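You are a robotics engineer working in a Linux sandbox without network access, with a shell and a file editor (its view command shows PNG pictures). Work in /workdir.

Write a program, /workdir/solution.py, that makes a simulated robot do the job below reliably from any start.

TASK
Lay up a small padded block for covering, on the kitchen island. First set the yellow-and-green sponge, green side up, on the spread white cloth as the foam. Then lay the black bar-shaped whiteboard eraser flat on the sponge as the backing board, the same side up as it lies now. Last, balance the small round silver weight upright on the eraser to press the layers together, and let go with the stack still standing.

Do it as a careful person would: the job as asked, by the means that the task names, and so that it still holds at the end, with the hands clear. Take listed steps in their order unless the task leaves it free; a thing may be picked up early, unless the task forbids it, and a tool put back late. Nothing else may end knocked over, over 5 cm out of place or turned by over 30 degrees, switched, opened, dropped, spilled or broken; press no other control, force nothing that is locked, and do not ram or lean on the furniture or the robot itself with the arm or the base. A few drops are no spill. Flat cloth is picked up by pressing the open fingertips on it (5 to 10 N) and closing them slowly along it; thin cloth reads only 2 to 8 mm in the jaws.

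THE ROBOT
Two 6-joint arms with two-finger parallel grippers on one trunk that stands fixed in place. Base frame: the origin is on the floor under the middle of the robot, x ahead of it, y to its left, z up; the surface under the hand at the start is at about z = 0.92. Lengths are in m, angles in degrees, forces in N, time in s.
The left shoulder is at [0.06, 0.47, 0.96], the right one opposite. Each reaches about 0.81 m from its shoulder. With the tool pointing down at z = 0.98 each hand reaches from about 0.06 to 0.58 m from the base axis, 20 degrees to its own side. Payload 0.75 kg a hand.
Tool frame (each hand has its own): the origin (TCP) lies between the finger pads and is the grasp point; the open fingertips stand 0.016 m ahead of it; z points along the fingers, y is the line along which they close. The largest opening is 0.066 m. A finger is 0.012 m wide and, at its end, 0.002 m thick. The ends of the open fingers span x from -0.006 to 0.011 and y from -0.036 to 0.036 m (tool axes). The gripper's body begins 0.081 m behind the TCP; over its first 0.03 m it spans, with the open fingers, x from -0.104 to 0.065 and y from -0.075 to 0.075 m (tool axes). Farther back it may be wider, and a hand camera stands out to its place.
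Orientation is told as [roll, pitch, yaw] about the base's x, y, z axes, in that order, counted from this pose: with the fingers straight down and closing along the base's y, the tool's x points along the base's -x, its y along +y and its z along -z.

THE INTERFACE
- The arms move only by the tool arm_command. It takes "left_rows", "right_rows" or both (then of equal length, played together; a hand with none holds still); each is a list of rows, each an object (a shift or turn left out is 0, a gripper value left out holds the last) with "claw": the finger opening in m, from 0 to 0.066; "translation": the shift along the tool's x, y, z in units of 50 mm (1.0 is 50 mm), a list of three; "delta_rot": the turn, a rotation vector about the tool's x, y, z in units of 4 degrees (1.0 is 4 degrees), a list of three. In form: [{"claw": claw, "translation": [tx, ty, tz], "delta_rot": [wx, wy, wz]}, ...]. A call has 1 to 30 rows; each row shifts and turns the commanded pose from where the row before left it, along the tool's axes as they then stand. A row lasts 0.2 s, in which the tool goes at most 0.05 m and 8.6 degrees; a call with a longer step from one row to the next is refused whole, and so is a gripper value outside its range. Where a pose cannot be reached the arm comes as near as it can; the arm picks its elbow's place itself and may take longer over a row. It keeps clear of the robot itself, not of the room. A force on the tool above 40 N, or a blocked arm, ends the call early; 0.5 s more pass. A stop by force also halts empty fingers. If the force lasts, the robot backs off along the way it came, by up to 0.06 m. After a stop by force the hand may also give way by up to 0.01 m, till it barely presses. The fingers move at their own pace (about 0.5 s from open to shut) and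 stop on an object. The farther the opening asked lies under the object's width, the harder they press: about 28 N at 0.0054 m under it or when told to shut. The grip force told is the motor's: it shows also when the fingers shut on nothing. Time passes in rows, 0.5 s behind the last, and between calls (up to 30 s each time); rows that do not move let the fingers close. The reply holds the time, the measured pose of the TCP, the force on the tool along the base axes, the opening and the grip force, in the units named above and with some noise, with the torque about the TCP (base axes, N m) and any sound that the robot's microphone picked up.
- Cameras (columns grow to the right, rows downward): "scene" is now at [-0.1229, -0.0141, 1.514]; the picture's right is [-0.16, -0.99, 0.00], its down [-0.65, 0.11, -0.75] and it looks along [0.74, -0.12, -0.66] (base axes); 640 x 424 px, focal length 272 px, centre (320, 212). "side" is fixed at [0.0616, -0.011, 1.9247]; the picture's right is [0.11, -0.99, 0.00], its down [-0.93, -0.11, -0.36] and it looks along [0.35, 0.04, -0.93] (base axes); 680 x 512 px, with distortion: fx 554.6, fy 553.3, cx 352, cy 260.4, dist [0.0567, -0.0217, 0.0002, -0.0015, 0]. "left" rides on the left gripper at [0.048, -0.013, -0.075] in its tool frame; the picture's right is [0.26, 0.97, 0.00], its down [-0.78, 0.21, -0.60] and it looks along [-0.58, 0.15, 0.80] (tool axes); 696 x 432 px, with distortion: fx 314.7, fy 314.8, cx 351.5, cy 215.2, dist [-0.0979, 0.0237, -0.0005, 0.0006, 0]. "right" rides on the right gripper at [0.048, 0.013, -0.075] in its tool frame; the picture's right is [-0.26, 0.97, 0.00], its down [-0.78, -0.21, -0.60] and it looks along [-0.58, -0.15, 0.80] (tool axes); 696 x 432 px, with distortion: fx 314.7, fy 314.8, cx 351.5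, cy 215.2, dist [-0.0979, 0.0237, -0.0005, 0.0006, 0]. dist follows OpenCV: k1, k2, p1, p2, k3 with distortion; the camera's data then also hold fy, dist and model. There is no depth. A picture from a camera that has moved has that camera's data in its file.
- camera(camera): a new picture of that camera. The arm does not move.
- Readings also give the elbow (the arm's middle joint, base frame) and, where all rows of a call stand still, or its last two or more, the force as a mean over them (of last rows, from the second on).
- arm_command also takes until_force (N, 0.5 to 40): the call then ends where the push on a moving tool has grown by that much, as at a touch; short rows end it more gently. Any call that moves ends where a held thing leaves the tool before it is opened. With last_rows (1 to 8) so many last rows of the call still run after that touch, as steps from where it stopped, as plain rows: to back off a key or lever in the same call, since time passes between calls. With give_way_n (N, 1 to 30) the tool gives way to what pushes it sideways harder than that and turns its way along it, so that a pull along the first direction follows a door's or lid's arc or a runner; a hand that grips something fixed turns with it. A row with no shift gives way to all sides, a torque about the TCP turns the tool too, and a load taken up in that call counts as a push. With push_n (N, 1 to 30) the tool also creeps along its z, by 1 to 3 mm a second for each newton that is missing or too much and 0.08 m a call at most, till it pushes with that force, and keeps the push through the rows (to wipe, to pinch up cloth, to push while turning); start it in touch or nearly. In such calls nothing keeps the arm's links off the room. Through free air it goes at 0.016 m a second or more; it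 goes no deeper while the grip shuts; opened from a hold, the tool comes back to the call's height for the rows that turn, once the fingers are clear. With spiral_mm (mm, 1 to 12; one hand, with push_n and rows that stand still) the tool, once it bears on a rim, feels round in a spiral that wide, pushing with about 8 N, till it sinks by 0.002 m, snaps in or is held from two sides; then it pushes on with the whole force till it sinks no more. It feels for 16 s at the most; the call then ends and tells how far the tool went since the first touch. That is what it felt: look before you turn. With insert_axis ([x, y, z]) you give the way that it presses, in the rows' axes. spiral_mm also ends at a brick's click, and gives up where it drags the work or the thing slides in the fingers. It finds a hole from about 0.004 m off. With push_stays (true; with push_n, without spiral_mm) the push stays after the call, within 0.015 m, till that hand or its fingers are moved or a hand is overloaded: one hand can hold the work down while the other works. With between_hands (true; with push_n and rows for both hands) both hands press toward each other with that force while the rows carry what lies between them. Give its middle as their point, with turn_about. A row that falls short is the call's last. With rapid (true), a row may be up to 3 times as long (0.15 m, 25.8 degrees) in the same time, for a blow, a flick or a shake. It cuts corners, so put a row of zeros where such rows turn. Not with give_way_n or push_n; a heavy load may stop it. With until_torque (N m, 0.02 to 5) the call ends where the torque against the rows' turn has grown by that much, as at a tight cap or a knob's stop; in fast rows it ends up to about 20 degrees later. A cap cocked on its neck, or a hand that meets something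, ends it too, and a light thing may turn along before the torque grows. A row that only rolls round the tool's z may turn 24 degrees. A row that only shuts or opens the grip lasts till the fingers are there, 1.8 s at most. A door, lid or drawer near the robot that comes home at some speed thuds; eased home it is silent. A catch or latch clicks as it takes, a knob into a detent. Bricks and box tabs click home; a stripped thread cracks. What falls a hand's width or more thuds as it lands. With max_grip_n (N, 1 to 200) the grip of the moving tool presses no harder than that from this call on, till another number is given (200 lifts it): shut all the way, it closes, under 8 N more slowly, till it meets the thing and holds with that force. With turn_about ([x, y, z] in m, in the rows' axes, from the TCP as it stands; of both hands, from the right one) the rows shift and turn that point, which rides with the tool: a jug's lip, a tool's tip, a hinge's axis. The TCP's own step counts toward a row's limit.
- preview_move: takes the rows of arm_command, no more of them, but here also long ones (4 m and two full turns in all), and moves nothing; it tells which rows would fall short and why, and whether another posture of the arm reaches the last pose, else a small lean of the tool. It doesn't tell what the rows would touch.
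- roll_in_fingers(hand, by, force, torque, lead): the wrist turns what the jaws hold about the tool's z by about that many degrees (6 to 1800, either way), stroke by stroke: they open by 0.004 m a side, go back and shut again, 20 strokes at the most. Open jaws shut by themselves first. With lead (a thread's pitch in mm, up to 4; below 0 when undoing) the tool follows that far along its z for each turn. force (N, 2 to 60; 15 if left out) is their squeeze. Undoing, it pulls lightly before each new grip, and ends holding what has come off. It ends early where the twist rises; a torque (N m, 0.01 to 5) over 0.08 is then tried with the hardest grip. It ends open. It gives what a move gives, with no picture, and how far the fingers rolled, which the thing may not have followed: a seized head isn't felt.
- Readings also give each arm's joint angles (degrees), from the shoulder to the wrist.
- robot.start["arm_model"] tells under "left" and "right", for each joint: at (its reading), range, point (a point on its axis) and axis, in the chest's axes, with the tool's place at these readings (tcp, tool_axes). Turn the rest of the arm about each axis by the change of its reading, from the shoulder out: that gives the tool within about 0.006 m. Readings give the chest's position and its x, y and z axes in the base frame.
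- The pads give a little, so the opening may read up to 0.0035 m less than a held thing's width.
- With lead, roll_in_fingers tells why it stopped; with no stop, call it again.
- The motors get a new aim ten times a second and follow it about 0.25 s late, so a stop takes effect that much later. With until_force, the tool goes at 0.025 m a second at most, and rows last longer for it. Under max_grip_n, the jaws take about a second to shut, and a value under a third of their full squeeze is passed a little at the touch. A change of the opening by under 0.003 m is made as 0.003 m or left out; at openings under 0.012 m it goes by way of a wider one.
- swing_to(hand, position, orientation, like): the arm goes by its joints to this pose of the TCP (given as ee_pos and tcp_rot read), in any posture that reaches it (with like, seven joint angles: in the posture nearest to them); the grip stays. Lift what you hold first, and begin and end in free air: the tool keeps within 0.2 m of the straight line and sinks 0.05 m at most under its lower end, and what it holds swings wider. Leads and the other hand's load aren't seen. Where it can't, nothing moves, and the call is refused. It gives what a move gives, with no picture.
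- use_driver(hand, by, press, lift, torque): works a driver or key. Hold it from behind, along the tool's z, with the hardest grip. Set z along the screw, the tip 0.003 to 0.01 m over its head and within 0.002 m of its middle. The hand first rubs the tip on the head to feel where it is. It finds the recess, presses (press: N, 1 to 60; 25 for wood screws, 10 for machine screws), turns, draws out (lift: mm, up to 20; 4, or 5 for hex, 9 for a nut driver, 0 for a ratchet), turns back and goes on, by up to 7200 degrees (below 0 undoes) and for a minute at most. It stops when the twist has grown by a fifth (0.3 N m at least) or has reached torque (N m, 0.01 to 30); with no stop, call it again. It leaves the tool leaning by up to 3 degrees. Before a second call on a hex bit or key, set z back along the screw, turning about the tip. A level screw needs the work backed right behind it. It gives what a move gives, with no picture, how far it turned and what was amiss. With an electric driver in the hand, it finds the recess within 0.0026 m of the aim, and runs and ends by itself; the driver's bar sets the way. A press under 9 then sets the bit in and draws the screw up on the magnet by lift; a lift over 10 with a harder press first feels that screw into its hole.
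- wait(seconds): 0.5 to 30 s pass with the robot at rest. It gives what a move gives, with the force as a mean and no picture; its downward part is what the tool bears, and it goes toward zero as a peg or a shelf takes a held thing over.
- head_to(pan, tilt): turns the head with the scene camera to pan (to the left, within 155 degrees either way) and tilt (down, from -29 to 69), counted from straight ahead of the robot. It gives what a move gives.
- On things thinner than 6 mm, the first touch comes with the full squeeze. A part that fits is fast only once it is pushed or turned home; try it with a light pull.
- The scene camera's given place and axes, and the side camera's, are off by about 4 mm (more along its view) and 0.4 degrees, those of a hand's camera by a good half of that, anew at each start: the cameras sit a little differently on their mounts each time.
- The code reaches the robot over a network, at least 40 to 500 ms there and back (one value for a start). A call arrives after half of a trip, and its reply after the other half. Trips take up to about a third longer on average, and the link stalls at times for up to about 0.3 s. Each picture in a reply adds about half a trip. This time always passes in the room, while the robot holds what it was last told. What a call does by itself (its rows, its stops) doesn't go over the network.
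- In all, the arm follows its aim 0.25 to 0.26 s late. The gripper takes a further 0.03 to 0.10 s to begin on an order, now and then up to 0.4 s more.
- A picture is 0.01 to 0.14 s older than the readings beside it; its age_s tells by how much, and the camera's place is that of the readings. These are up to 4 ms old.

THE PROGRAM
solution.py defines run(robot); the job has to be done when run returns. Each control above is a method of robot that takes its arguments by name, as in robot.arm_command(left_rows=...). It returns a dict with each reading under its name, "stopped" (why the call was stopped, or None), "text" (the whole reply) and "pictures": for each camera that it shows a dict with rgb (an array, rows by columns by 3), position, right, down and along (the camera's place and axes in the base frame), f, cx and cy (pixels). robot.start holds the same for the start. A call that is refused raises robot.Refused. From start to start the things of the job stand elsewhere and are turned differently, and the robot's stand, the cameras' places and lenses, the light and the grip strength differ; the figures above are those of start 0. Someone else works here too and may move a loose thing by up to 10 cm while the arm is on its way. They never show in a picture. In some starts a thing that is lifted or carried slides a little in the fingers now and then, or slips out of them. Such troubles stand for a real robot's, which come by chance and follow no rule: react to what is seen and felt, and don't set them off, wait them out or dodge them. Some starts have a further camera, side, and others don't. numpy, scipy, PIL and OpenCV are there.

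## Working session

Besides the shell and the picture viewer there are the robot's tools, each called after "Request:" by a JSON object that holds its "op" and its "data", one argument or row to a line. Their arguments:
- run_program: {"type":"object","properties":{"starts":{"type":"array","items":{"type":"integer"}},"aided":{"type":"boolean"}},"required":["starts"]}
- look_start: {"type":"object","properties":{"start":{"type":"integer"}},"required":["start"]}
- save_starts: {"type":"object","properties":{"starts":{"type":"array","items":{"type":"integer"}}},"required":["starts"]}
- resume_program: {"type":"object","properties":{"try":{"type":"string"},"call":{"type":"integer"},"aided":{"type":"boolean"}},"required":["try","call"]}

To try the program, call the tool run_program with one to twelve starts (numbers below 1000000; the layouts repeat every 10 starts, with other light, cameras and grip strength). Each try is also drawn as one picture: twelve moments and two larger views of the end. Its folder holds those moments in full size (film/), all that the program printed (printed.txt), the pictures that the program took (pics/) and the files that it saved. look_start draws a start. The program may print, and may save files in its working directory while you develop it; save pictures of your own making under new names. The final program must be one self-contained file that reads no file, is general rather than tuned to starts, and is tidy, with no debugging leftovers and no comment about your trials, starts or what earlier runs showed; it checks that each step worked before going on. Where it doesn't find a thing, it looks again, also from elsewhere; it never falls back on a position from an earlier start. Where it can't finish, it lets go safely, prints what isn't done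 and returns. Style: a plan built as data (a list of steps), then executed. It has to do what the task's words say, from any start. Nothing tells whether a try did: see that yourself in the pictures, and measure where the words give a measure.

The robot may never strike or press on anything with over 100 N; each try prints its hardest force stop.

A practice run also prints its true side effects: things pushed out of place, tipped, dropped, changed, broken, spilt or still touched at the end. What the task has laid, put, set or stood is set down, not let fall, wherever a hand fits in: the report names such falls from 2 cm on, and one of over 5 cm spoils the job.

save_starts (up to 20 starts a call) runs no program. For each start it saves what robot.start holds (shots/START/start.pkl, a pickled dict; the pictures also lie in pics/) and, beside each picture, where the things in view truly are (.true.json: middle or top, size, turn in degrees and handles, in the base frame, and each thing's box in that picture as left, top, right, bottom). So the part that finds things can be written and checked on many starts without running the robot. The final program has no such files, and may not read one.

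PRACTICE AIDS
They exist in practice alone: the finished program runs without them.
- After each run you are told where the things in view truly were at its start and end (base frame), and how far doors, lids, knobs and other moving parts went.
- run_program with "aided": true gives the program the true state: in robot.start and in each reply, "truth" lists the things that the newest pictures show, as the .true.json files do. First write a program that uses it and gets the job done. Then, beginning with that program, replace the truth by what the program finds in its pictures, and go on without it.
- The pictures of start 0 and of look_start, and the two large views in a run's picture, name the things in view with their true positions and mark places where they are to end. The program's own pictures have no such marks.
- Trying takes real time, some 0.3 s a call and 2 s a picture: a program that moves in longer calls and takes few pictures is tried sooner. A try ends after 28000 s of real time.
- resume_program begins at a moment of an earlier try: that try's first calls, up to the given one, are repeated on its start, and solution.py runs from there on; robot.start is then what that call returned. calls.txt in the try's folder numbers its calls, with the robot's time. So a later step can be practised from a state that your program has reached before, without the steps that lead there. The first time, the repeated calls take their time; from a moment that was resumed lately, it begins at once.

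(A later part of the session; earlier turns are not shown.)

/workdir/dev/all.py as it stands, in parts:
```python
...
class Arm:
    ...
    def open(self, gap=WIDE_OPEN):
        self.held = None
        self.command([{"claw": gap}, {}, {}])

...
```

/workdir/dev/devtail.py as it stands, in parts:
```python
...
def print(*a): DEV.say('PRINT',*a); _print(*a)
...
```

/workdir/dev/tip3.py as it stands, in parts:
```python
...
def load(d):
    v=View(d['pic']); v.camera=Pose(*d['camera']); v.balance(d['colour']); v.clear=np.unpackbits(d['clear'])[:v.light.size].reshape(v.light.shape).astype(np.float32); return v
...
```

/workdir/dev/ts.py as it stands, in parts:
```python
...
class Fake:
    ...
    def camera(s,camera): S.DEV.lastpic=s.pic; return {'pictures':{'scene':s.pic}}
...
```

View /workdir/runs/056_start164/film.png

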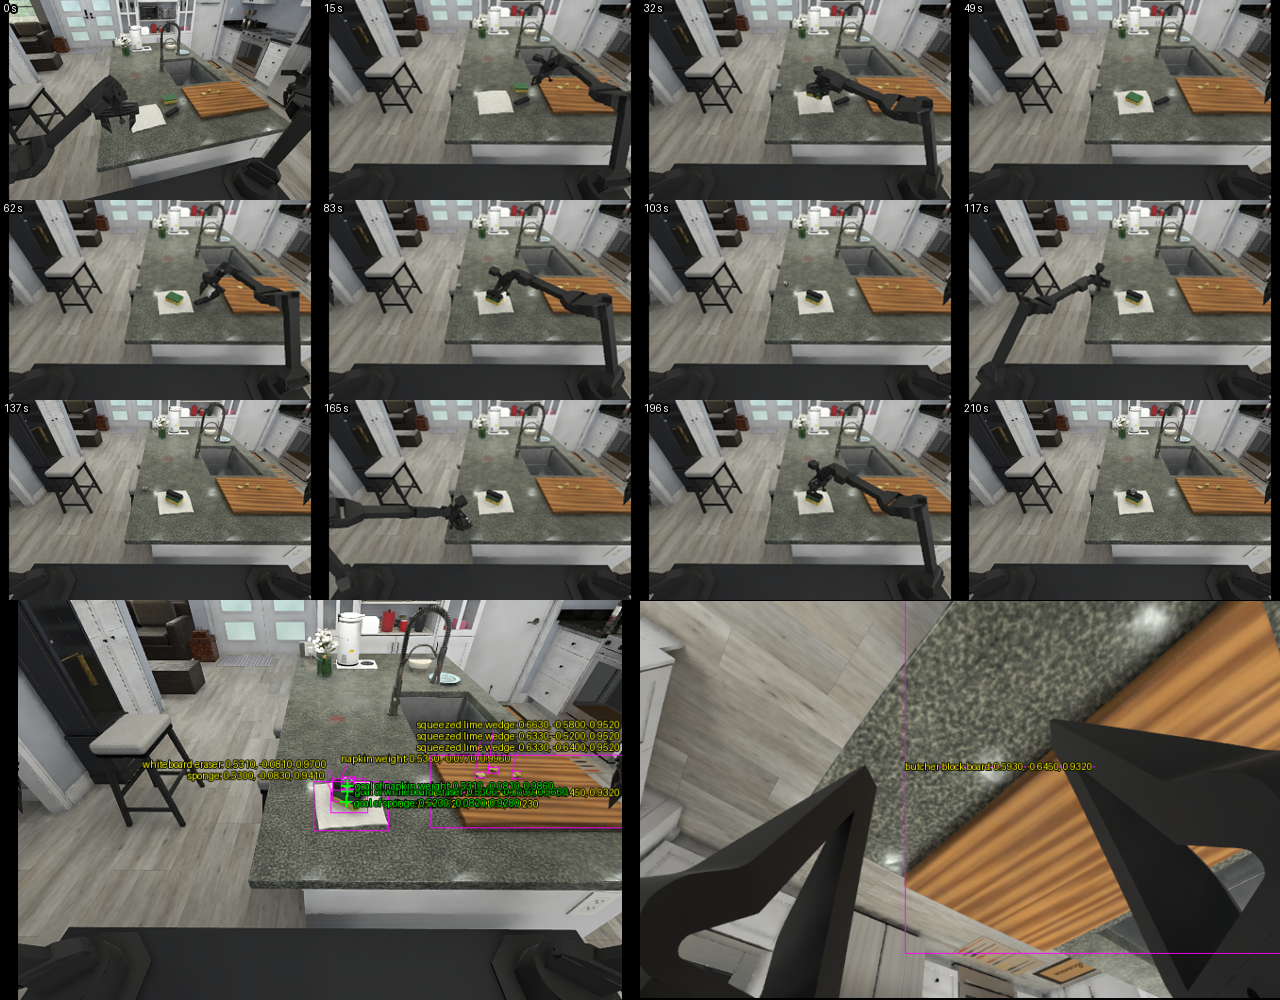

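View /workdir/runs/056_start168/film.png

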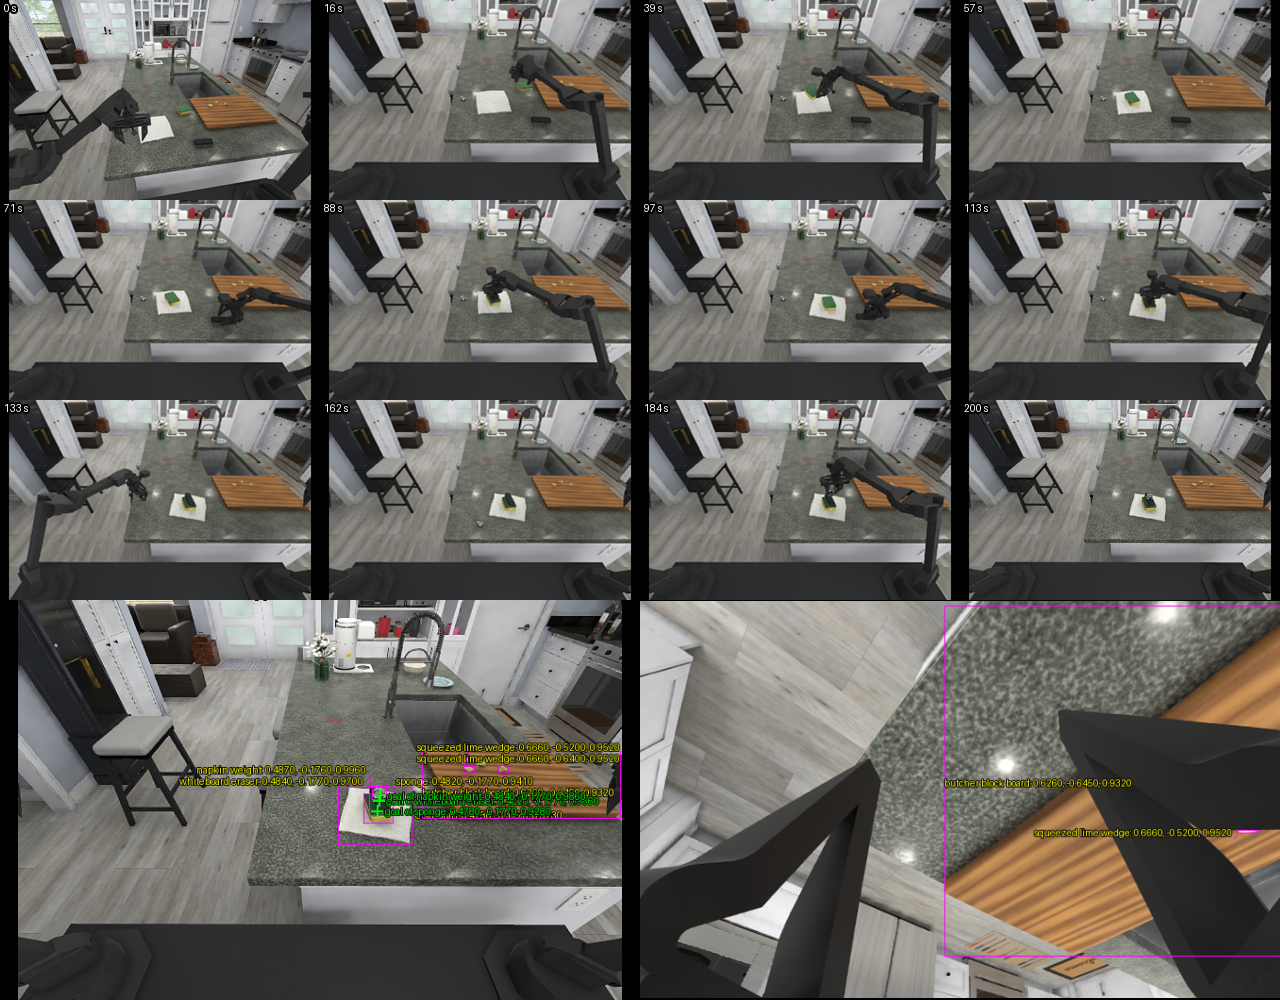

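Request:
{"op": "run_program", "data": {
  "starts": [169,170,171,172,173,174,175,176,177,178,179,180],
  "aided": false
}}

```text
start 169: the program ran to its end; ended at 119 s after 65 calls; force stops 0; side effects: none; picture: runs/057_start169/film.png
truly, at the start (base frame, m): sponge middle [0.46, -0.014, 0.936]; dish cloth middle [0.573, 0.168, 0.923], its own corners [[0.46, 0.257, 0.924], [0.481, 0.061, 0.923], [0.679, 0.082, 0.923], [0.657, 0.278, 0.923]], 100% lying open; whiteboard eraser middle [0.333, -0.071, 0.933], turned 121.0 degrees; napkin weight middle [0.392, 0.202, 0.933], turned -61.0 degrees; squeezed lime wedge middle [0.481, -0.27, 0.952], turned -90.0 degrees; squeezed lime wedge middle [0.511, -0.33, 0.952], turned -40.0 degrees; butcher block board middle [0.441, -0.395, 0.932], turned -90.0 degrees; squeezed lime wedge middle [0.481, -0.39, 0.952], turned 10.0 degrees
truly, at the end (base frame, m): sponge middle [0.579, 0.172, 0.941]; dish cloth middle [0.573, 0.168, 0.923], its own corners [[0.46, 0.257, 0.924], [0.481, 0.061, 0.923], [0.679, 0.082, 0.923], [0.657, 0.278, 0.923]], 100% lying open; whiteboard eraser middle [0.586, 0.177, 0.969], turned 148.0 degrees; napkin weight middle [0.588, 0.184, 0.996], turned -44.0 degrees; butcher block board middle [0.441, -0.395, 0.932], turned -90.0 degrees; squeezed lime wedge middle [0.481, -0.39, 0.952], turned 10.0 degrees; squeezed lime wedge middle [0.511, -0.33, 0.952], turned -40.0 degrees; squeezed lime wedge middle [0.481, -0.27, 0.952], turned -90.0 degrees
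Done: the stack stands, and the hands are clear.

start 170: the program ran to its end; ended at 168 s after 86 calls; force stops 0; side effects: none; picture: runs/057_start170/film.png
truly, at the start (base frame, m): sponge middle [0.491, -0.319, 0.936]; dish cloth middle [0.523, -0.132, 0.923], its own corners [[0.41, -0.043, 0.924], [0.431, -0.239, 0.923], [0.629, -0.218, 0.923], [0.607, -0.022, 0.923]], 100% lying open; whiteboard eraser middle [0.37, -0.307, 0.933], turned -72.0 degrees; napkin weight middle [0.588, 0.063, 0.933], turned -139.0 degrees; squeezed lime wedge middle [0.537, -0.57, 0.952], turned -90.0 degrees; squeezed lime wedge middle [0.567, -0.63, 0.952], turned -40.0 degrees; squeezed lime wedge middle [0.537, -0.69, 0.952], turned 10.0 degrees; butcher block board middle [0.497, -0.695, 0.932], turned -90.0 degrees
truly, at the end (base frame, m): sponge middle [0.526, -0.136, 0.941]; dish cloth middle [0.522, -0.133, 0.923], its own corners [[0.407, -0.046, 0.924], [0.432, -0.241, 0.923], [0.63, -0.217, 0.923], [0.604, -0.022, 0.923]], 100% lying open; whiteboard eraser middle [0.527, -0.136, 0.97], turned 23.0 degrees; napkin weight middle [0.531, -0.134, 0.996], turned -170.0 degrees; butcher block board middle [0.497, -0.695, 0.932], turned -90.0 degrees; squeezed lime wedge middle [0.537, -0.57, 0.952], turned -90.0 degrees; squeezed lime wedge middle [0.537, -0.69, 0.952], turned 10.0 degrees; squeezed lime wedge middle [0.567, -0.63, 0.952], turned -40.0 degrees
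Looking again: the weight has been moved
Done: the stack stands, and the hands are clear.

start 171: the program ran to its end; ended at 150 s after 85 calls; force stops 0; side effects: none; picture: runs/057_start171/film.png
truly, at the start (base frame, m): sponge middle [0.493, -0.069, 0.936]; dish cloth middle [0.573, 0.168, 0.923], its own corners [[0.46, 0.257, 0.924], [0.482, 0.061, 0.923], [0.679, 0.082, 0.923], [0.657, 0.278, 0.923]], 100% lying open; whiteboard eraser middle [0.366, 0.072, 0.933], turned -163.0 degrees; napkin weight middle [0.412, 0.244, 0.933], turned 11.0 degrees; butcher block board middle [0.437, -0.395, 0.932], turned -90.0 degrees; squeezed lime wedge middle [0.477, -0.39, 0.952], turned 10.0 degrees; squeezed lime wedge middle [0.507, -0.33, 0.952], turned -40.0 degrees; squeezed lime wedge middle [0.477, -0.27, 0.952], turned -90.0 degrees
truly, at the end (base frame, m): sponge middle [0.577, 0.168, 0.941]; dish cloth middle [0.573, 0.168, 0.923], its own corners [[0.46, 0.257, 0.924], [0.482, 0.061, 0.923], [0.679, 0.082, 0.923], [0.657, 0.278, 0.923]], 100% lying open; whiteboard eraser middle [0.579, 0.169, 0.97], turned 165.0 degrees; napkin weight middle [0.58, 0.168, 0.996], turned 12.0 degrees; butcher block board middle [0.437, -0.395, 0.932], turned -90.0 degrees; squeezed lime wedge middle [0.477, -0.39, 0.952], turned 10.0 degrees; squeezed lime wedge middle [0.507, -0.33, 0.952], turned -40.0 degrees; squeezed lime wedge middle [0.477, -0.27, 0.952], turned -90.0 degrees
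truly, parts that move: island top drawer slides from 0 (shut) to 450 (open) mm: 0 at the start, 0 to 0 on the way, 0 at the end
Done: the stack stands, and the hands are clear.

start 172: the program ran to its end; ended at 156 s after 86 calls; force stops 0; side effects: none; picture: runs/057_start172/film.png
truly, at the start (base frame, m): sponge middle [0.692, -0.238, 0.936]; dish cloth middle [0.523, -0.082, 0.923], its own corners [[0.41, 0.007, 0.924], [0.431, -0.189, 0.923], [0.629, -0.168, 0.923], [0.607, 0.028, 0.923]], 100% lying open; whiteboard eraser middle [0.41, -0.315, 0.933], turned -113.0 degrees; napkin weight middle [0.685, 0.109, 0.933], turned -160.0 degrees
truly, at the end (base frame, m): sponge middle [0.531, -0.085, 0.941]; dish cloth middle [0.524, -0.082, 0.923], its own corners [[0.41, 0.007, 0.924], [0.433, -0.189, 0.923], [0.63, -0.167, 0.923], [0.608, 0.029, 0.923]], 100% lying open; whiteboard eraser middle [0.533, -0.083, 0.97], turned -124.0 degrees; napkin weight middle [0.537, -0.079, 0.996], turned 153.0 degrees; butcher block board middle [0.607, -0.645, 0.932], turned -90.0 degrees; squeezed lime wedge middle [0.647, -0.64, 0.952], turned 10.0 degrees; squeezed lime wedge middle [0.647, -0.52, 0.952], turned -90.0 degrees; squeezed lime wedge middle [0.677, -0.58, 0.952], turned -40.0 degrees
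Done: the stack stands, and the hands are clear.

start 173: the program ran to its end; ended at 150 s after 84 calls; force stops 0; side effects: none; picture: runs/057_start173/film.png
truly, at the start (base frame, m): sponge middle [0.629, -0.312, 0.936]; dish cloth middle [0.523, -0.082, 0.923], its own corners [[0.41, 0.007, 0.924], [0.431, -0.189, 0.923], [0.629, -0.168, 0.923], [0.607, 0.028, 0.923]], 100% lying open; whiteboard eraser middle [0.503, -0.324, 0.933], turned -147.0 degrees; napkin weight middle [0.526, 0.094, 0.933], turned -55.0 degrees
truly, at the end (base frame, m): sponge middle [0.528, -0.08, 0.941]; dish cloth middle [0.523, -0.081, 0.923], its own corners [[0.41, 0.007, 0.924], [0.433, -0.188, 0.923], [0.63, -0.167, 0.923], [0.607, 0.029, 0.923]], 100% lying open; whiteboard eraser middle [0.529, -0.077, 0.97], turned -158.0 degrees; napkin weight middle [0.534, -0.077, 0.996], turned -92.0 degrees; butcher block board middle [0.633, -0.645, 0.932], turned -90.0 degrees; squeezed lime wedge middle [0.673, -0.64, 0.952], turned 10.0 degrees; squeezed lime wedge middle [0.673, -0.52, 0.952], turned -90.0 degrees
Done: the stack stands, and the hands are clear.

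start 174: the program ran to its end; ended at 171 s after 85 calls; force stops 0; side effects: none; picture: runs/057_start174/film.png
truly, at the start (base frame, m): sponge middle [0.645, -0.267, 0.936]; dish cloth middle [0.523, -0.082, 0.923], its own corners [[0.41, 0.007, 0.924], [0.431, -0.189, 0.923], [0.629, -0.168, 0.923], [0.607, 0.028, 0.923]], 100% lying open; whiteboard eraser middle [0.514, -0.249, 0.933], turned 118.0 degrees; napkin weight middle [0.669, 0.148, 0.933], turned 73.0 degrees; butcher block board middle [0.593, -0.645, 0.932], turned -90.0 degrees
truly, at the end (base frame, m): sponge middle [0.535, -0.084, 0.941]; dish cloth middle [0.523, -0.082, 0.923], its own corners [[0.41, 0.007, 0.924], [0.431, -0.189, 0.923], [0.629, -0.168, 0.923], [0.607, 0.028, 0.923]], 100% lying open; whiteboard eraser middle [0.535, -0.084, 0.97], turned 55.0 degrees; napkin weight middle [0.536, -0.083, 0.996], turned 23.0 degrees; butcher block board middle [0.593, -0.645, 0.932], turned -90.0 degrees; squeezed lime wedge middle [0.633, -0.64, 0.952], turned 10.0 degrees; squeezed lime wedge middle [0.633, -0.52, 0.952], turned -90.0 degrees; squeezed lime wedge middle [0.663, -0.58, 0.952], turned -40.0 degrees
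Done: the stack stands, and the hands are clear.

start 175: the program ran to its end; ended at 179 s after 104 calls; force stops 0; side effects: none; picture: runs/057_start175/film.png
truly, at the start (base frame, m): sponge middle [0.486, -0.102, 0.936]; dish cloth middle [0.523, 0.118, 0.923], its own corners [[0.41, 0.207, 0.924], [0.431, 0.011, 0.923], [0.629, 0.032, 0.923], [0.607, 0.228, 0.923]], 100% lying open; whiteboard eraser middle [0.334, -0.087, 0.933], turned -107.0 degrees; napkin weight middle [0.373, 0.166, 0.933], turned -56.0 degrees; butcher block board middle [0.402, -0.445, 0.932], turned -90.0 degrees; squeezed lime wedge middle [0.442, -0.44, 0.952], turned 10.0 degrees; squeezed lime wedge middle [0.472, -0.38, 0.952], turned -40.0 degrees; squeezed lime wedge middle [0.442, -0.32, 0.952], turned -90.0 degrees
truly, at the end (base frame, m): sponge middle [0.529, 0.121, 0.941]; dish cloth middle [0.526, 0.118, 0.923], its own corners [[0.414, 0.207, 0.924], [0.435, 0.011, 0.923], [0.632, 0.031, 0.923], [0.611, 0.227, 0.923]], 100% lying open; whiteboard eraser middle [0.529, 0.118, 0.97], turned -39.0 degrees; napkin weight middle [0.53, 0.117, 0.996], turned -49.0 degrees; butcher block board middle [0.402, -0.445, 0.932], turned -90.0 degrees; squeezed lime wedge middle [0.442, -0.44, 0.952], turned 10.0 degrees; squeezed lime wedge middle [0.472, -0.38, 0.952], turned -40.0 degrees; squeezed lime wedge middle [0.442, -0.32, 0.952], turned -90.0 degrees
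Looking again: the eraser has slid in the fingers
Done: the stack stands, and the hands are clear.

start 176: the program ran to its end; ended at 240 s after 110 calls; force stops 0; side effects: none; picture: runs/057_start176/film.png
truly, at the start (base frame, m): sponge middle [0.604, -0.29, 0.936]; dish cloth middle [0.523, -0.082, 0.923], its own corners [[0.41, 0.007, 0.924], [0.431, -0.189, 0.923], [0.629, -0.168, 0.923], [0.607, 0.028, 0.923]], 100% lying open; whiteboard eraser middle [0.303, -0.203, 0.933], turned 148.0 degrees; napkin weight middle [0.621, 0.067, 0.933], turned 21.0 degrees; squeezed lime wedge middle [0.551, -0.52, 0.952], turned -90.0 degrees; squeezed lime wedge middle [0.581, -0.58, 0.952], turned -40.0 degrees
truly, at the end (base frame, m): sponge middle [0.526, -0.084, 0.941]; dish cloth middle [0.522, -0.083, 0.923], its own corners [[0.409, 0.006, 0.924], [0.431, -0.19, 0.923], [0.629, -0.168, 0.923], [0.606, 0.028, 0.923]], 100% lying open; whiteboard eraser middle [0.527, -0.082, 0.97], turned 56.0 degrees; napkin weight middle [0.528, -0.081, 0.996], turned -2.0 degrees; butcher block board middle [0.511, -0.645, 0.932], turned -90.0 degrees; squeezed lime wedge middle [0.551, -0.64, 0.952], turned 10.0 degrees; squeezed lime wedge middle [0.551, -0.52, 0.952], turned -90.0 degrees; squeezed lime wedge middle [0.581, -0.58, 0.952], turned -40.0 degrees
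Looking again: the weight has slipped out of the fingers
Done: the stack stands, and the hands are clear.

start 177: the program ran to its end; ended at 169 s after 86 calls; force stops 0; side effects: none; picture: runs/057_start177/film.png
truly, at the start (base frame, m): sponge middle [0.496, -0.306, 0.936]; dish cloth middle [0.523, -0.082, 0.923], its own corners [[0.41, 0.007, 0.924], [0.431, -0.189, 0.923], [0.629, -0.168, 0.923], [0.607, 0.028, 0.923]], 100% lying open; whiteboard eraser middle [0.337, -0.159, 0.933], turned 25.0 degrees; napkin weight middle [0.47, 0.133, 0.933], turned -18.0 degrees; squeezed lime wedge middle [0.464, -0.52, 0.952], turned -90.0 degrees; squeezed lime wedge middle [0.494, -0.58, 0.952], turned -40.0 degrees; squeezed lime wedge middle [0.464, -0.64, 0.952], turned 10.0 degrees; butcher block board middle [0.424, -0.645, 0.932], turned -90.0 degrees
truly, at the end (base frame, m): sponge middle [0.528, -0.083, 0.941]; dish cloth middle [0.522, -0.083, 0.923], its own corners [[0.409, 0.006, 0.924], [0.434, -0.189, 0.923], [0.63, -0.167, 0.923], [0.605, 0.027, 0.923]], 100% lying open; whiteboard eraser middle [0.529, -0.083, 0.97], turned 23.0 degrees; napkin weight middle [0.53, -0.082, 0.996], turned -56.0 degrees; butcher block board middle [0.424, -0.645, 0.932], turned -90.0 degrees; squeezed lime wedge middle [0.464, -0.64, 0.952], turned 10.0 degrees; squeezed lime wedge middle [0.464, -0.52, 0.952], turned -90.0 degrees; squeezed lime wedge middle [0.494, -0.58, 0.952], turned -40.0 degrees
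Done: the stack stands, and the hands are clear.

start 178: the program ran to its end; ended at 154 s after 85 calls; force stops 0; side effects: none; picture: runs/057_start178/film.png
truly, at the start (base frame, m): sponge middle [0.659, -0.318, 0.936]; dish cloth middle [0.523, -0.082, 0.923], its own corners [[0.41, 0.007, 0.924], [0.431, -0.189, 0.923], [0.629, -0.168, 0.923], [0.607, 0.028, 0.923]], 100% lying open; whiteboard eraser middle [0.36, -0.333, 0.933], turned 86.0 degrees; napkin weight middle [0.538, 0.102, 0.933], turned -80.0 degrees; squeezed lime wedge middle [0.666, -0.52, 0.952], turned -90.0 degrees
truly, at the end (base frame, m): sponge middle [0.524, -0.082, 0.941]; dish cloth middle [0.523, -0.082, 0.923], its own corners [[0.41, 0.007, 0.924], [0.431, -0.189, 0.923], [0.629, -0.168, 0.923], [0.607, 0.028, 0.923]], 100% lying open; whiteboard eraser middle [0.525, -0.08, 0.97], turned 23.0 degrees; napkin weight middle [0.528, -0.079, 0.996], turned -115.0 degrees; butcher block board middle [0.626, -0.645, 0.932], turned -90.0 degrees; squeezed lime wedge middle [0.666, -0.64, 0.952], turned 10.0 degrees; squeezed lime wedge middle [0.666, -0.52, 0.952], turned -90.0 degrees
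Done: the stack stands, and the hands are clear.

start 179: the program ran to its end; ended at 194 s after 100 calls; force stops 0; side effects: none; picture: runs/057_start179/film.png
truly, at the start (base frame, m): sponge middle [0.46, -0.014, 0.936]; dish cloth middle [0.573, 0.168, 0.923], its own corners [[0.46, 0.257, 0.924], [0.481, 0.061, 0.923], [0.679, 0.082, 0.923], [0.657, 0.278, 0.923]], 100% lying open; whiteboard eraser middle [0.333, -0.071, 0.933], turned 121.0 degrees; napkin weight middle [0.392, 0.202, 0.933], turned -61.0 degrees; squeezed lime wedge middle [0.481, -0.27, 0.952], turned -90.0 degrees; squeezed lime wedge middle [0.511, -0.33, 0.952], turned -40.0 degrees; butcher block board middle [0.441, -0.395, 0.932], turned -90.0 degrees; squeezed lime wedge middle [0.481, -0.39, 0.952], turned 10.0 degrees
truly, at the end (base frame, m): sponge middle [0.577, 0.167, 0.941]; dish cloth middle [0.572, 0.17, 0.923], its own corners [[0.461, 0.261, 0.924], [0.48, 0.069, 0.924], [0.677, 0.083, 0.923], [0.654, 0.278, 0.923]], 100% lying open; whiteboard eraser middle [0.577, 0.168, 0.97], turned 148.0 degrees; napkin weight middle [0.585, 0.163, 0.996], turned -63.0 degrees; butcher block board middle [0.441, -0.395, 0.932], turned -90.0 degrees; squeezed lime wedge middle [0.481, -0.39, 0.952], turned 10.0 degrees; squeezed lime wedge middle [0.511, -0.33, 0.952], turned -40.0 degrees; squeezed lime wedge middle [0.481, -0.27, 0.952], turned -90.0 degrees
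Looking again: the weight has slipped out of the fingers
Looking again: the weight has slipped out of the fingers
Done: the stack stands, and the hands are clear.

start 180: the program ran to its end; ended at 147 s after 82 calls; force stops 0; side effects: none; picture: runs/057_start180/film.png
truly, at the start (base frame, m): sponge middle [0.491, -0.319, 0.936]; dish cloth middle [0.523, -0.132, 0.923], its own corners [[0.41, -0.043, 0.924], [0.431, -0.239, 0.923], [0.629, -0.218, 0.923], [0.607, -0.022, 0.923]], 100% lying open; whiteboard eraser middle [0.37, -0.307, 0.933], turned -72.0 degrees; napkin weight middle [0.588, 0.063, 0.933], turned -139.0 degrees; butcher block board middle [0.497, -0.695, 0.932], turned -90.0 degrees; squeezed lime wedge middle [0.537, -0.69, 0.952], turned 10.0 degrees; squeezed lime wedge middle [0.567, -0.63, 0.952], turned -40.0 degrees; squeezed lime wedge middle [0.537, -0.57, 0.952], turned -90.0 degrees
truly, at the end (base frame, m): sponge middle [0.53, -0.135, 0.941]; dish cloth middle [0.526, -0.133, 0.923], its own corners [[0.411, -0.046, 0.924], [0.438, -0.24, 0.923], [0.634, -0.216, 0.923], [0.606, -0.021, 0.923]], 100% lying open; whiteboard eraser middle [0.529, -0.136, 0.97], turned 21.0 degrees; napkin weight middle [0.53, -0.134, 0.996], turned -180.0 degrees; butcher block board middle [0.497, -0.695, 0.932], turned -90.0 degrees; squeezed lime wedge middle [0.537, -0.57, 0.952], turned -90.0 degrees; squeezed lime wedge middle [0.537, -0.69, 0.952], turned 10.0 degrees; squeezed lime wedge middle [0.567, -0.63, 0.952], turned -40.0 degrees
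Done: the stack stands, and the hands are clear.
```

```bash
cd /workdir; python - <<'E'
import glob,cv2,numpy as np
ims=[]
for r in ('057_start169','057_start179','057_start176'):
    fs=sorted(glob.glob(f'runs/{r}/pics/*_left.png')+glob.glob(f'runs/{r}/pics/*_right.png'))
    a=cv2.imread(fs[-1]); cv2.putText(a,r[4:],(5,30),0,1,(0,255,255),2)
    s=cv2.imread(sorted(glob.glob(f'runs/{r}/pics/*_scene.png'))[-1])
    h,w=s.shape[:2]; s=cv2.resize(s[int(h*.35):int(h*.75),int(w*.3):int(w*.7)],(a.shape[1],a.shape[0]),interpolation=cv2.INTER_CUBIC)
    ims.append(cv2.resize(np.vstack([a,s]),(560,695)))
cv2.imwrite('pics/end_check.png',np.hstack(ims))
E
cmp solution.py dev/good_v3.py && cmp solution.py runs/057_start180/solution.py && echo same
grep -n -i -E 'open\(|pickle|truth|debug|trial|start [0-9]|imwrite|sleep' solution.py; grep -n 'print(' solution.py; awk 'length>120' solution.py | wc -l
```

```text
same
824:    def open(self, gap=WIDE_OPEN):
1182:            arm.open(WIDE_OPEN if arm.gap > EMPTY else 2 * EMPTY)  # shut jaws may have caught the cloth
1191:            arm.open()
1287:        arm.open()
1343:        arm.open()
1423:                arm.open()
1435:                print("Done: the stack stands, and the hands are clear.")
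1440:            print(f"Looking again: {setback}")
1444:        print(f"Could not clear the hands: {setback}")
1445:    print("Not done: " + "; ".join(step.words for step in left))
0
```

View /workdir/pics/end_check.png

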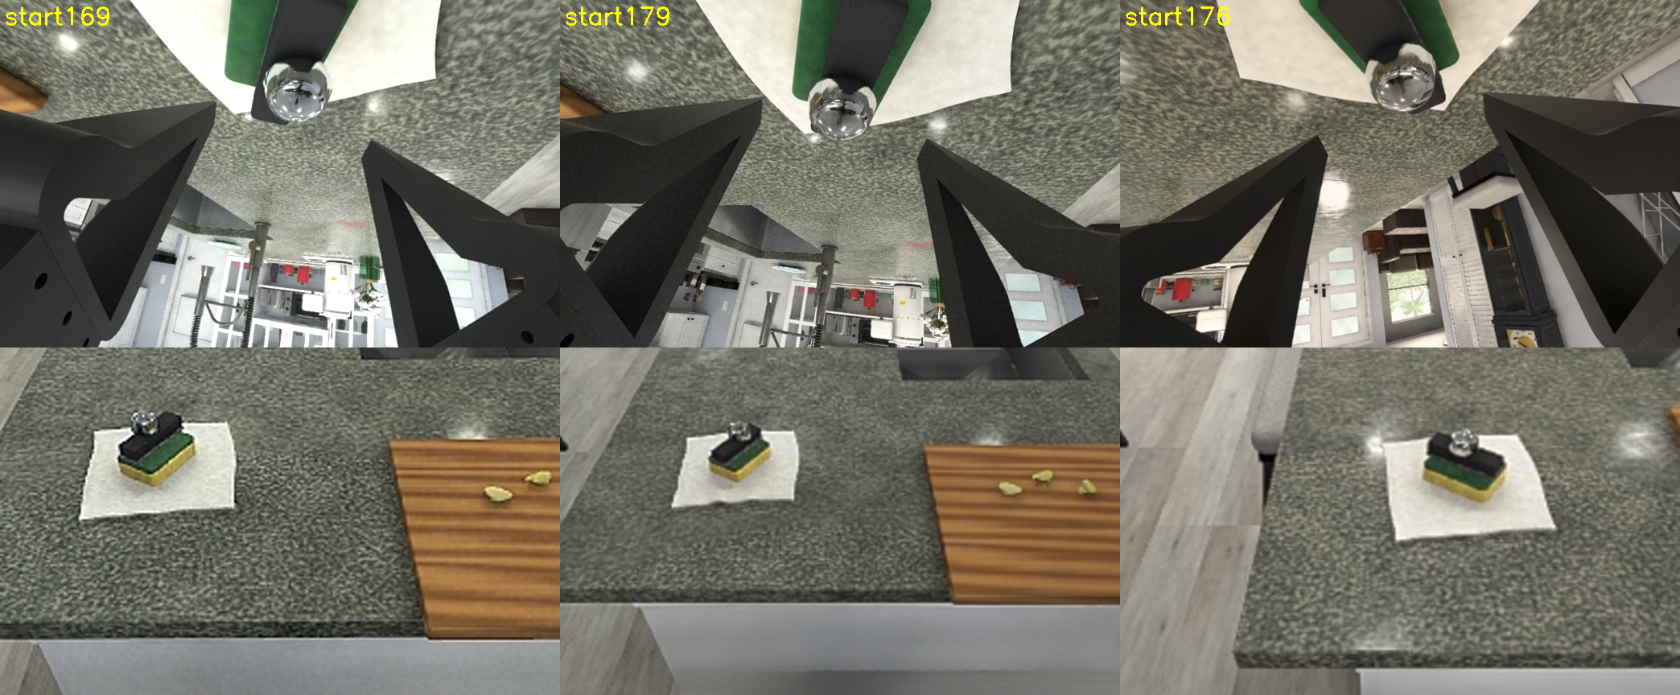

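```bash
cd /workdir; python - <<'E'
import glob,cv2,numpy as np,sys
sys.path.insert(0,'dev')
fs=sorted(glob.glob('runs/057_start169/pics/*.png'))[4:]
print([f.split('/')[-1][:-4] for f in fs])
ims=[]
for f in fs[7:]:
    a=cv2.imread(f); a=cv2.resize(a,(464,288)); cv2.putText(a,f.split('/')[-1][:-4],(5,280),0,0.8,(0,255,255),2); ims.append(a)
while len(ims)%4: ims.append(ims[0]*0)
cv2.imwrite('pics/m169.png',np.vstack([np.hstack(ims[i:i+4]) for i in range(0,len(ims),4)]))
E
```

```text
['005_scene', '008_left', '010_left', '013_left', '017_left', '019_left', '022_left', '025_left', '028_scene', '031_left', '033_left', '035_left', '039_left', '042_left', '044_left', '046_left', '050_left', '053_scene', '055_left', '058_left', '061_left', '063_left', '068_left', '070_left', '073_left', '075_left', '079_left', '081_scene']
```

View /workdir/pics/m169.png

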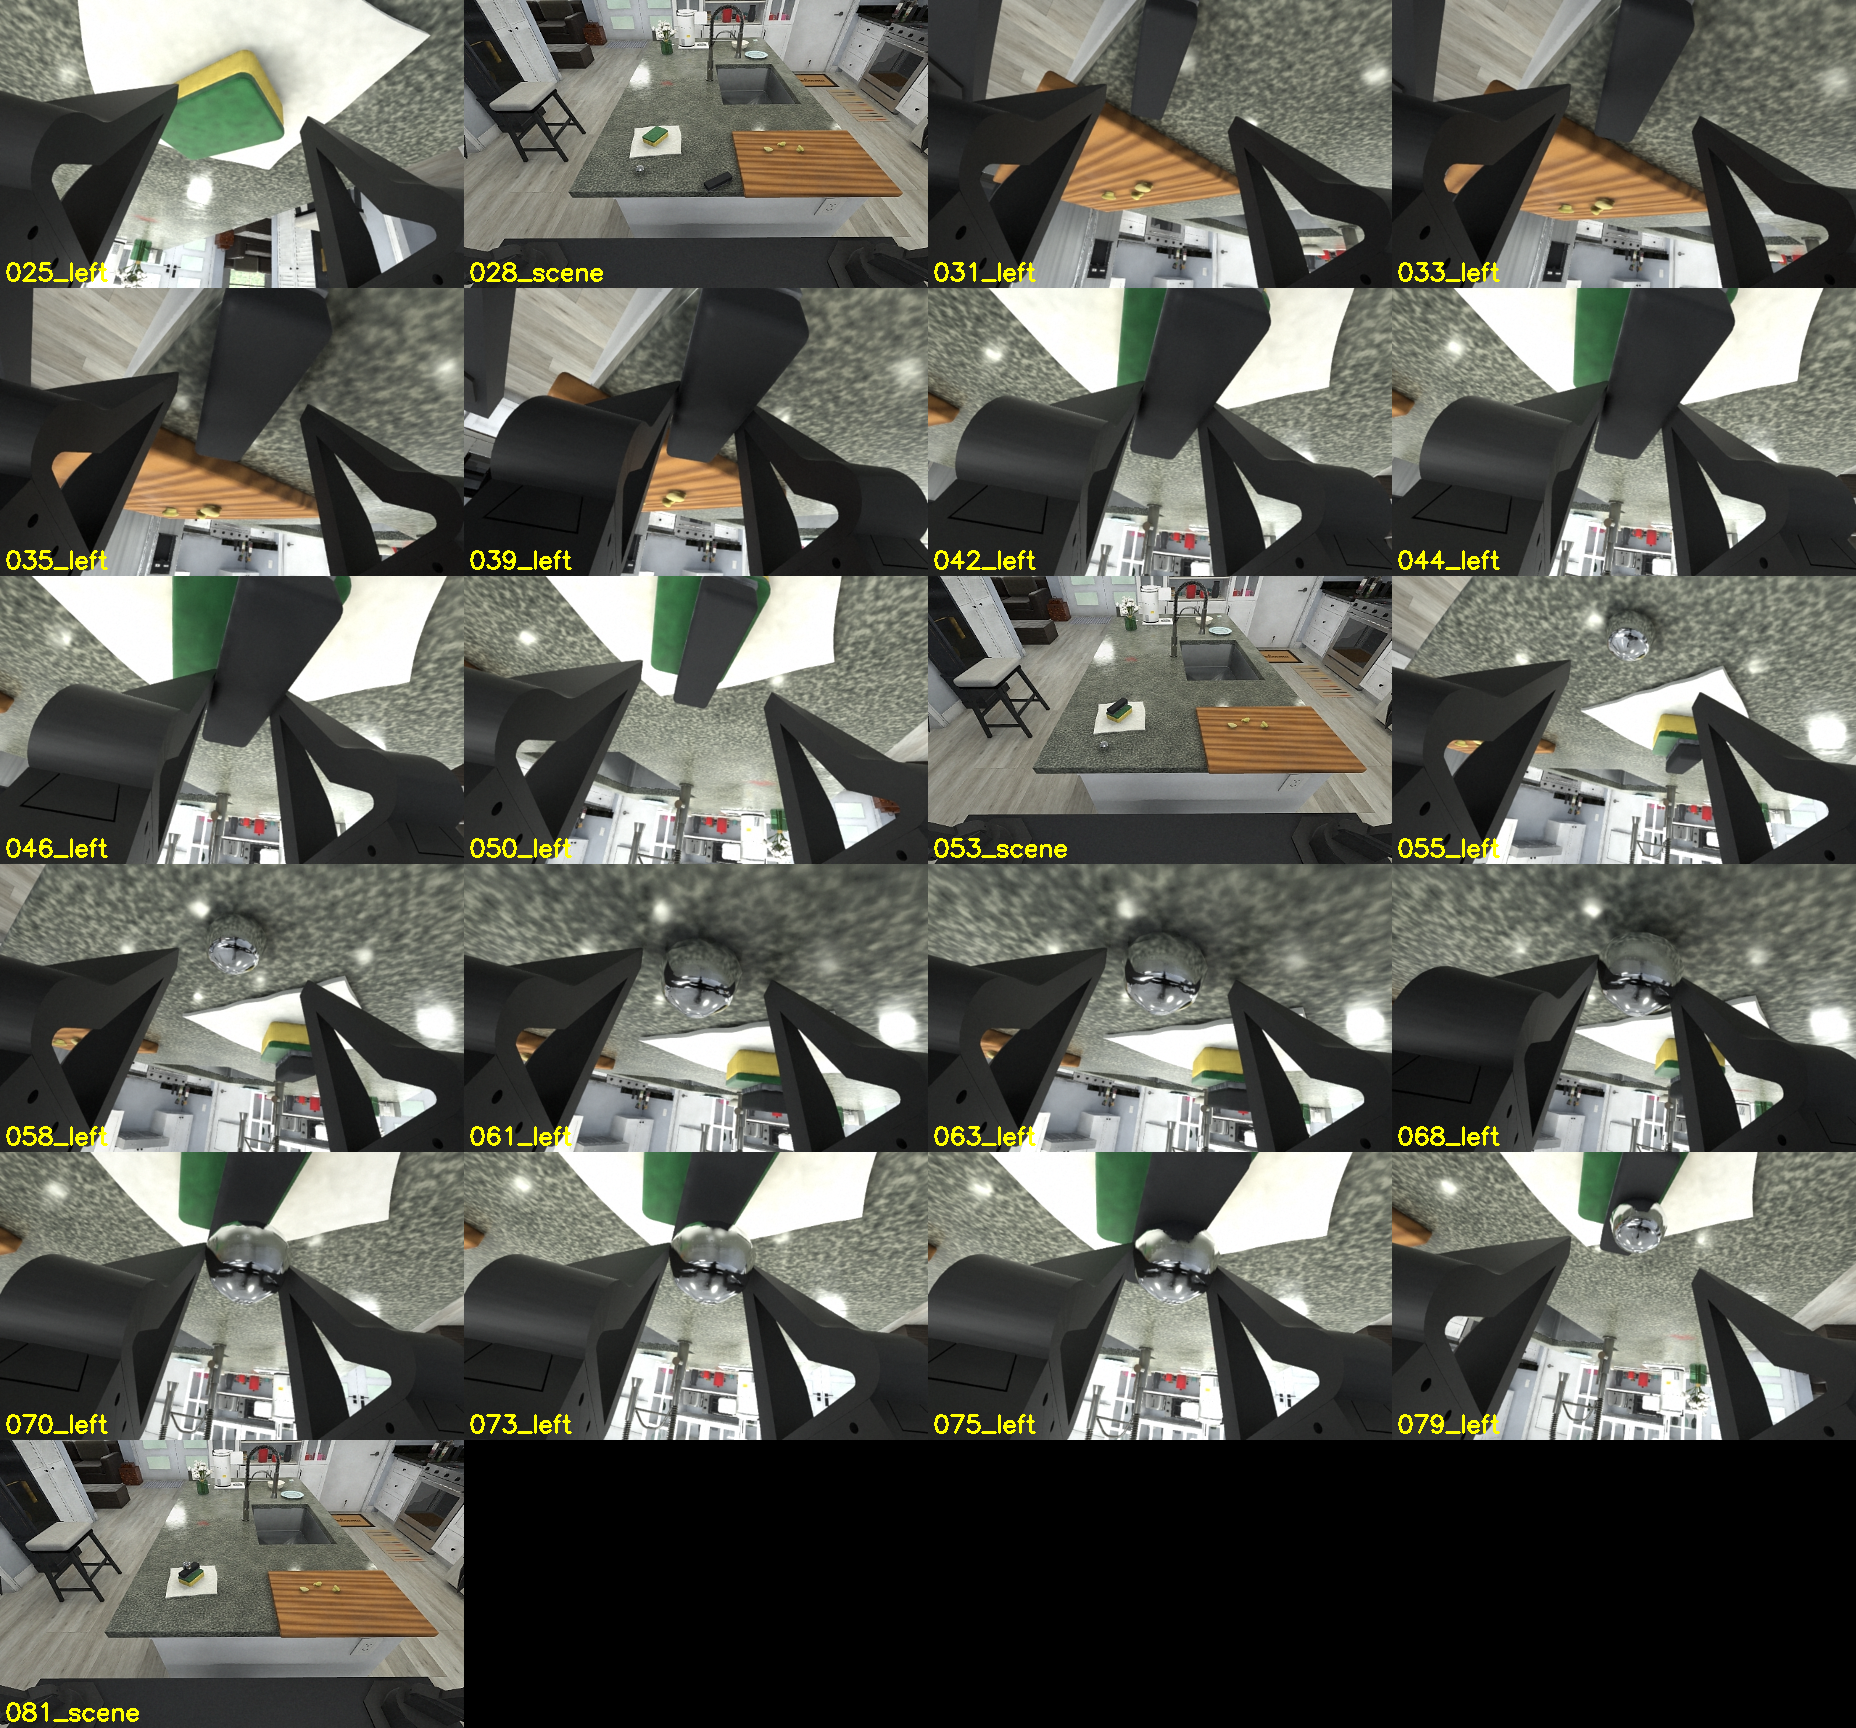

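```bash
cd /workdir; cat > dev/lean.py <<'E'
import pickle,glob,numpy as np,sys
for r in sorted(sum((glob.glob(f'/workdir/runs/{p}*') for p in sys.argv[1:]),[])):
    try: log=pickle.load(open(r+'/log.pkl','rb'))
    except Exception: continue
    def rel(t):
        s,e,w=(t[k] for k in('sponge','whiteboard eraser','napkin weight'))
        a=np.radians(e['yaw']); n=np.array([-np.sin(a),np.cos(a),0])
        return s,e,w,1000*n@(np.array(e['centre'])-s['centre']),1000*n@(np.array(w['centre'])-e['centre'])
    if not log[-1]['truth']: continue
    s,e,w,d1,d2=rel(log[-1]['truth'])
    if w['centre'][2]<0.99: continue
    before=[l for l in log if l['side']=='head' and l['truth']['napkin weight']['centre'][2]<0.95 and l['truth']['whiteboard eraser']['centre'][2]>0.96]
    b=rel(before[-1]['truth'])[3] if before else np.nan
    print(r[-12:],f'eraser across before {b:5.1f} after {d1:5.1f}  weight across {d2:5.1f}  tilts',s.get('tilt'),e.get('tilt'),w.get('tilt'))
E
python dev/lean.py 049 050 051 052 053; tail -3 runs/057_start169/calls.txt
cat > solution.py <<'E'
def run(robot):
    for _ in range(2):
        for t in robot.camera(camera="scene")["truth"]:
            if t["name"] in ("sponge", "whiteboard eraser", "napkin weight"):
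                print(t["name"], t["centre"], t.get("tilt"))
        robot.wait(seconds=20)
E
```

```text
052_start100 eraser across before  -0.3 after   0.6  weight across  -0.0  tilts None 0 0
052_start112 eraser across before   1.1 after   0.3  weight across   1.2  tilts None 1 1
052_start116 eraser across before   0.3 after   0.3  weight across  -1.9  tilts None 0 0
052_start125 eraser across before  -0.9 after  -0.1  weight across  -0.9  tilts None 0 0
052_start127 eraser across before   1.5 after   1.8  weight across  -0.1  tilts None 0 0
052_start138 eraser across before  -0.4 after  -1.3  weight across  -0.4  tilts None 0 0
052_start139 eraser across before   2.2 after   2.2  weight across   0.3  tilts None 0 0
052_start140 eraser across before   0.6 after   0.6  weight across   0.6  tilts None 0 0
052_start141 eraser across before  -1.2 after  -1.2  weight across  -0.2  tilts None 0 0
052_start142 eraser across before  -0.3 after  -0.3  weight across   0.5  tilts None 0 0
052_start143 eraser across before   0.8 after   1.7  weight across   2.1  tilts None 0 0
052_start144 eraser across before  -0.7 after   0.6  weight across  -1.7  tilts None 0 0
053_start145 eraser across before  -0.8 after  -0.8  weight across  -0.9  tilts None 0 0
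053_start146 eraser across before  -0.3 after   0.6  weight across  -2.5  tilts None 0 0
053_start147 eraser across before  -0.8 after  -0.8  weight across   0.0  tilts None 0 0
053_start148 eraser across before  -4.8 after  -4.8  weight across  -1.1  tilts None 1 1
053_start149 eraser across before   1.2 after   0.6  weight across  -1.1  tilts None 0 0
053_start150 eraser across before  -0.3 after  -2.5  weight across   0.6  tilts None 0 0
053_start151 eraser across before  -0.4 after  -1.6  weight across   0.7  tilts None 0 0
053_start153 eraser across before  -0.9 after   1.2  weight across   0.3  tilts None 1 1
053_start154 eraser across before  -0.9 after  -1.6  weight across   0.6  tilts None 0 0
053_start155 eraser across before  -0.3 after  -0.3  weight across   0.6  tilts None 0 0
63 113.4 s camera
64 118.7 s arm_command
65 118.8 s camera
```

Request:
{"op": "resume_program", "data": {
  "try": "057_start169",
  "call": 65,
  "aided": true
}}

```text
start 169: the program ran to its end; ended at 160 s after 4 calls; force stops 0; side effects: none; picture: runs/058_start169/film.png
truly, at the start (base frame, m): sponge middle [0.46, -0.014, 0.936]; dish cloth middle [0.573, 0.168, 0.923], its own corners [[0.46, 0.257, 0.924], [0.481, 0.061, 0.923], [0.679, 0.082, 0.923], [0.657, 0.278, 0.923]], 100% lying open; whiteboard eraser middle [0.333, -0.071, 0.933], turned 121.0 degrees; napkin weight middle [0.392, 0.202, 0.933], turned -61.0 degrees; squeezed lime wedge middle [0.481, -0.27, 0.952], turned -90.0 degrees; squeezed lime wedge middle [0.511, -0.33, 0.952], turned -40.0 degrees; butcher block board middle [0.441, -0.395, 0.932], turned -90.0 degrees; squeezed lime wedge middle [0.481, -0.39, 0.952], turned 10.0 degrees
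truly, at the end (base frame, m): sponge middle [0.579, 0.172, 0.941]; dish cloth middle [0.573, 0.168, 0.923], its own corners [[0.46, 0.257, 0.924], [0.481, 0.061, 0.923], [0.679, 0.082, 0.923], [0.657, 0.278, 0.923]], 100% lying open; whiteboard eraser middle [0.586, 0.177, 0.969], turned 148.0 degrees; napkin weight middle [0.588, 0.184, 0.996], turned -44.0 degrees; butcher block board middle [0.441, -0.395, 0.932], turned -90.0 degrees; squeezed lime wedge middle [0.481, -0.39, 0.952], turned 10.0 degrees; squeezed lime wedge middle [0.511, -0.33, 0.952], turned -40.0 degrees; squeezed lime wedge middle [0.481, -0.27, 0.952], turned -90.0 degrees
sponge [0.579, 0.172, 0.941] None
whiteboard eraser [0.586, 0.177, 0.969] 2
napkin weight [0.588, 0.184, 0.996] 2
sponge [0.579, 0.172, 0.941] None
whiteboard eraser [0.586, 0.177, 0.969] 2
napkin weight [0.588, 0.184, 0.996] 2
```

```bash
cd /workdir; cp dev/good_v3.py solution.py
```

```text
(no output)
```

```bash
cd /workdir; cmp solution.py runs/057_start180/solution.py && cmp solution.py runs/056_start157/solution.py && echo "identical to the tested file"; python -c "import solution; print(solution.PLAN)"; cat runs/05[67]_*/printed.txt | cut -c1-70 | sort | uniq -c
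```

```text
identical to the tested file
[Step(words='set the sponge, green side up, on the cloth', thing='sponge', support='cloth'), Step(words='lay the eraser flat on the sponge', thing='eraser', support='sponge'), Step(words='balance the weight upright on the eraser', thing='weight', support='eraser')]
     24 Done: the stack stands, and the hands are clear.
      2 Looking again: the eraser has slid in the fingers
      1 Looking again: the left arm was stopped: stopped in row 15 (left hand)
      2 Looking again: the sponge has been moved
      1 Looking again: the sponge is not where it was
      2 Looking again: the weight has been moved
      3 Looking again: the weight has slipped out of the fingers
```

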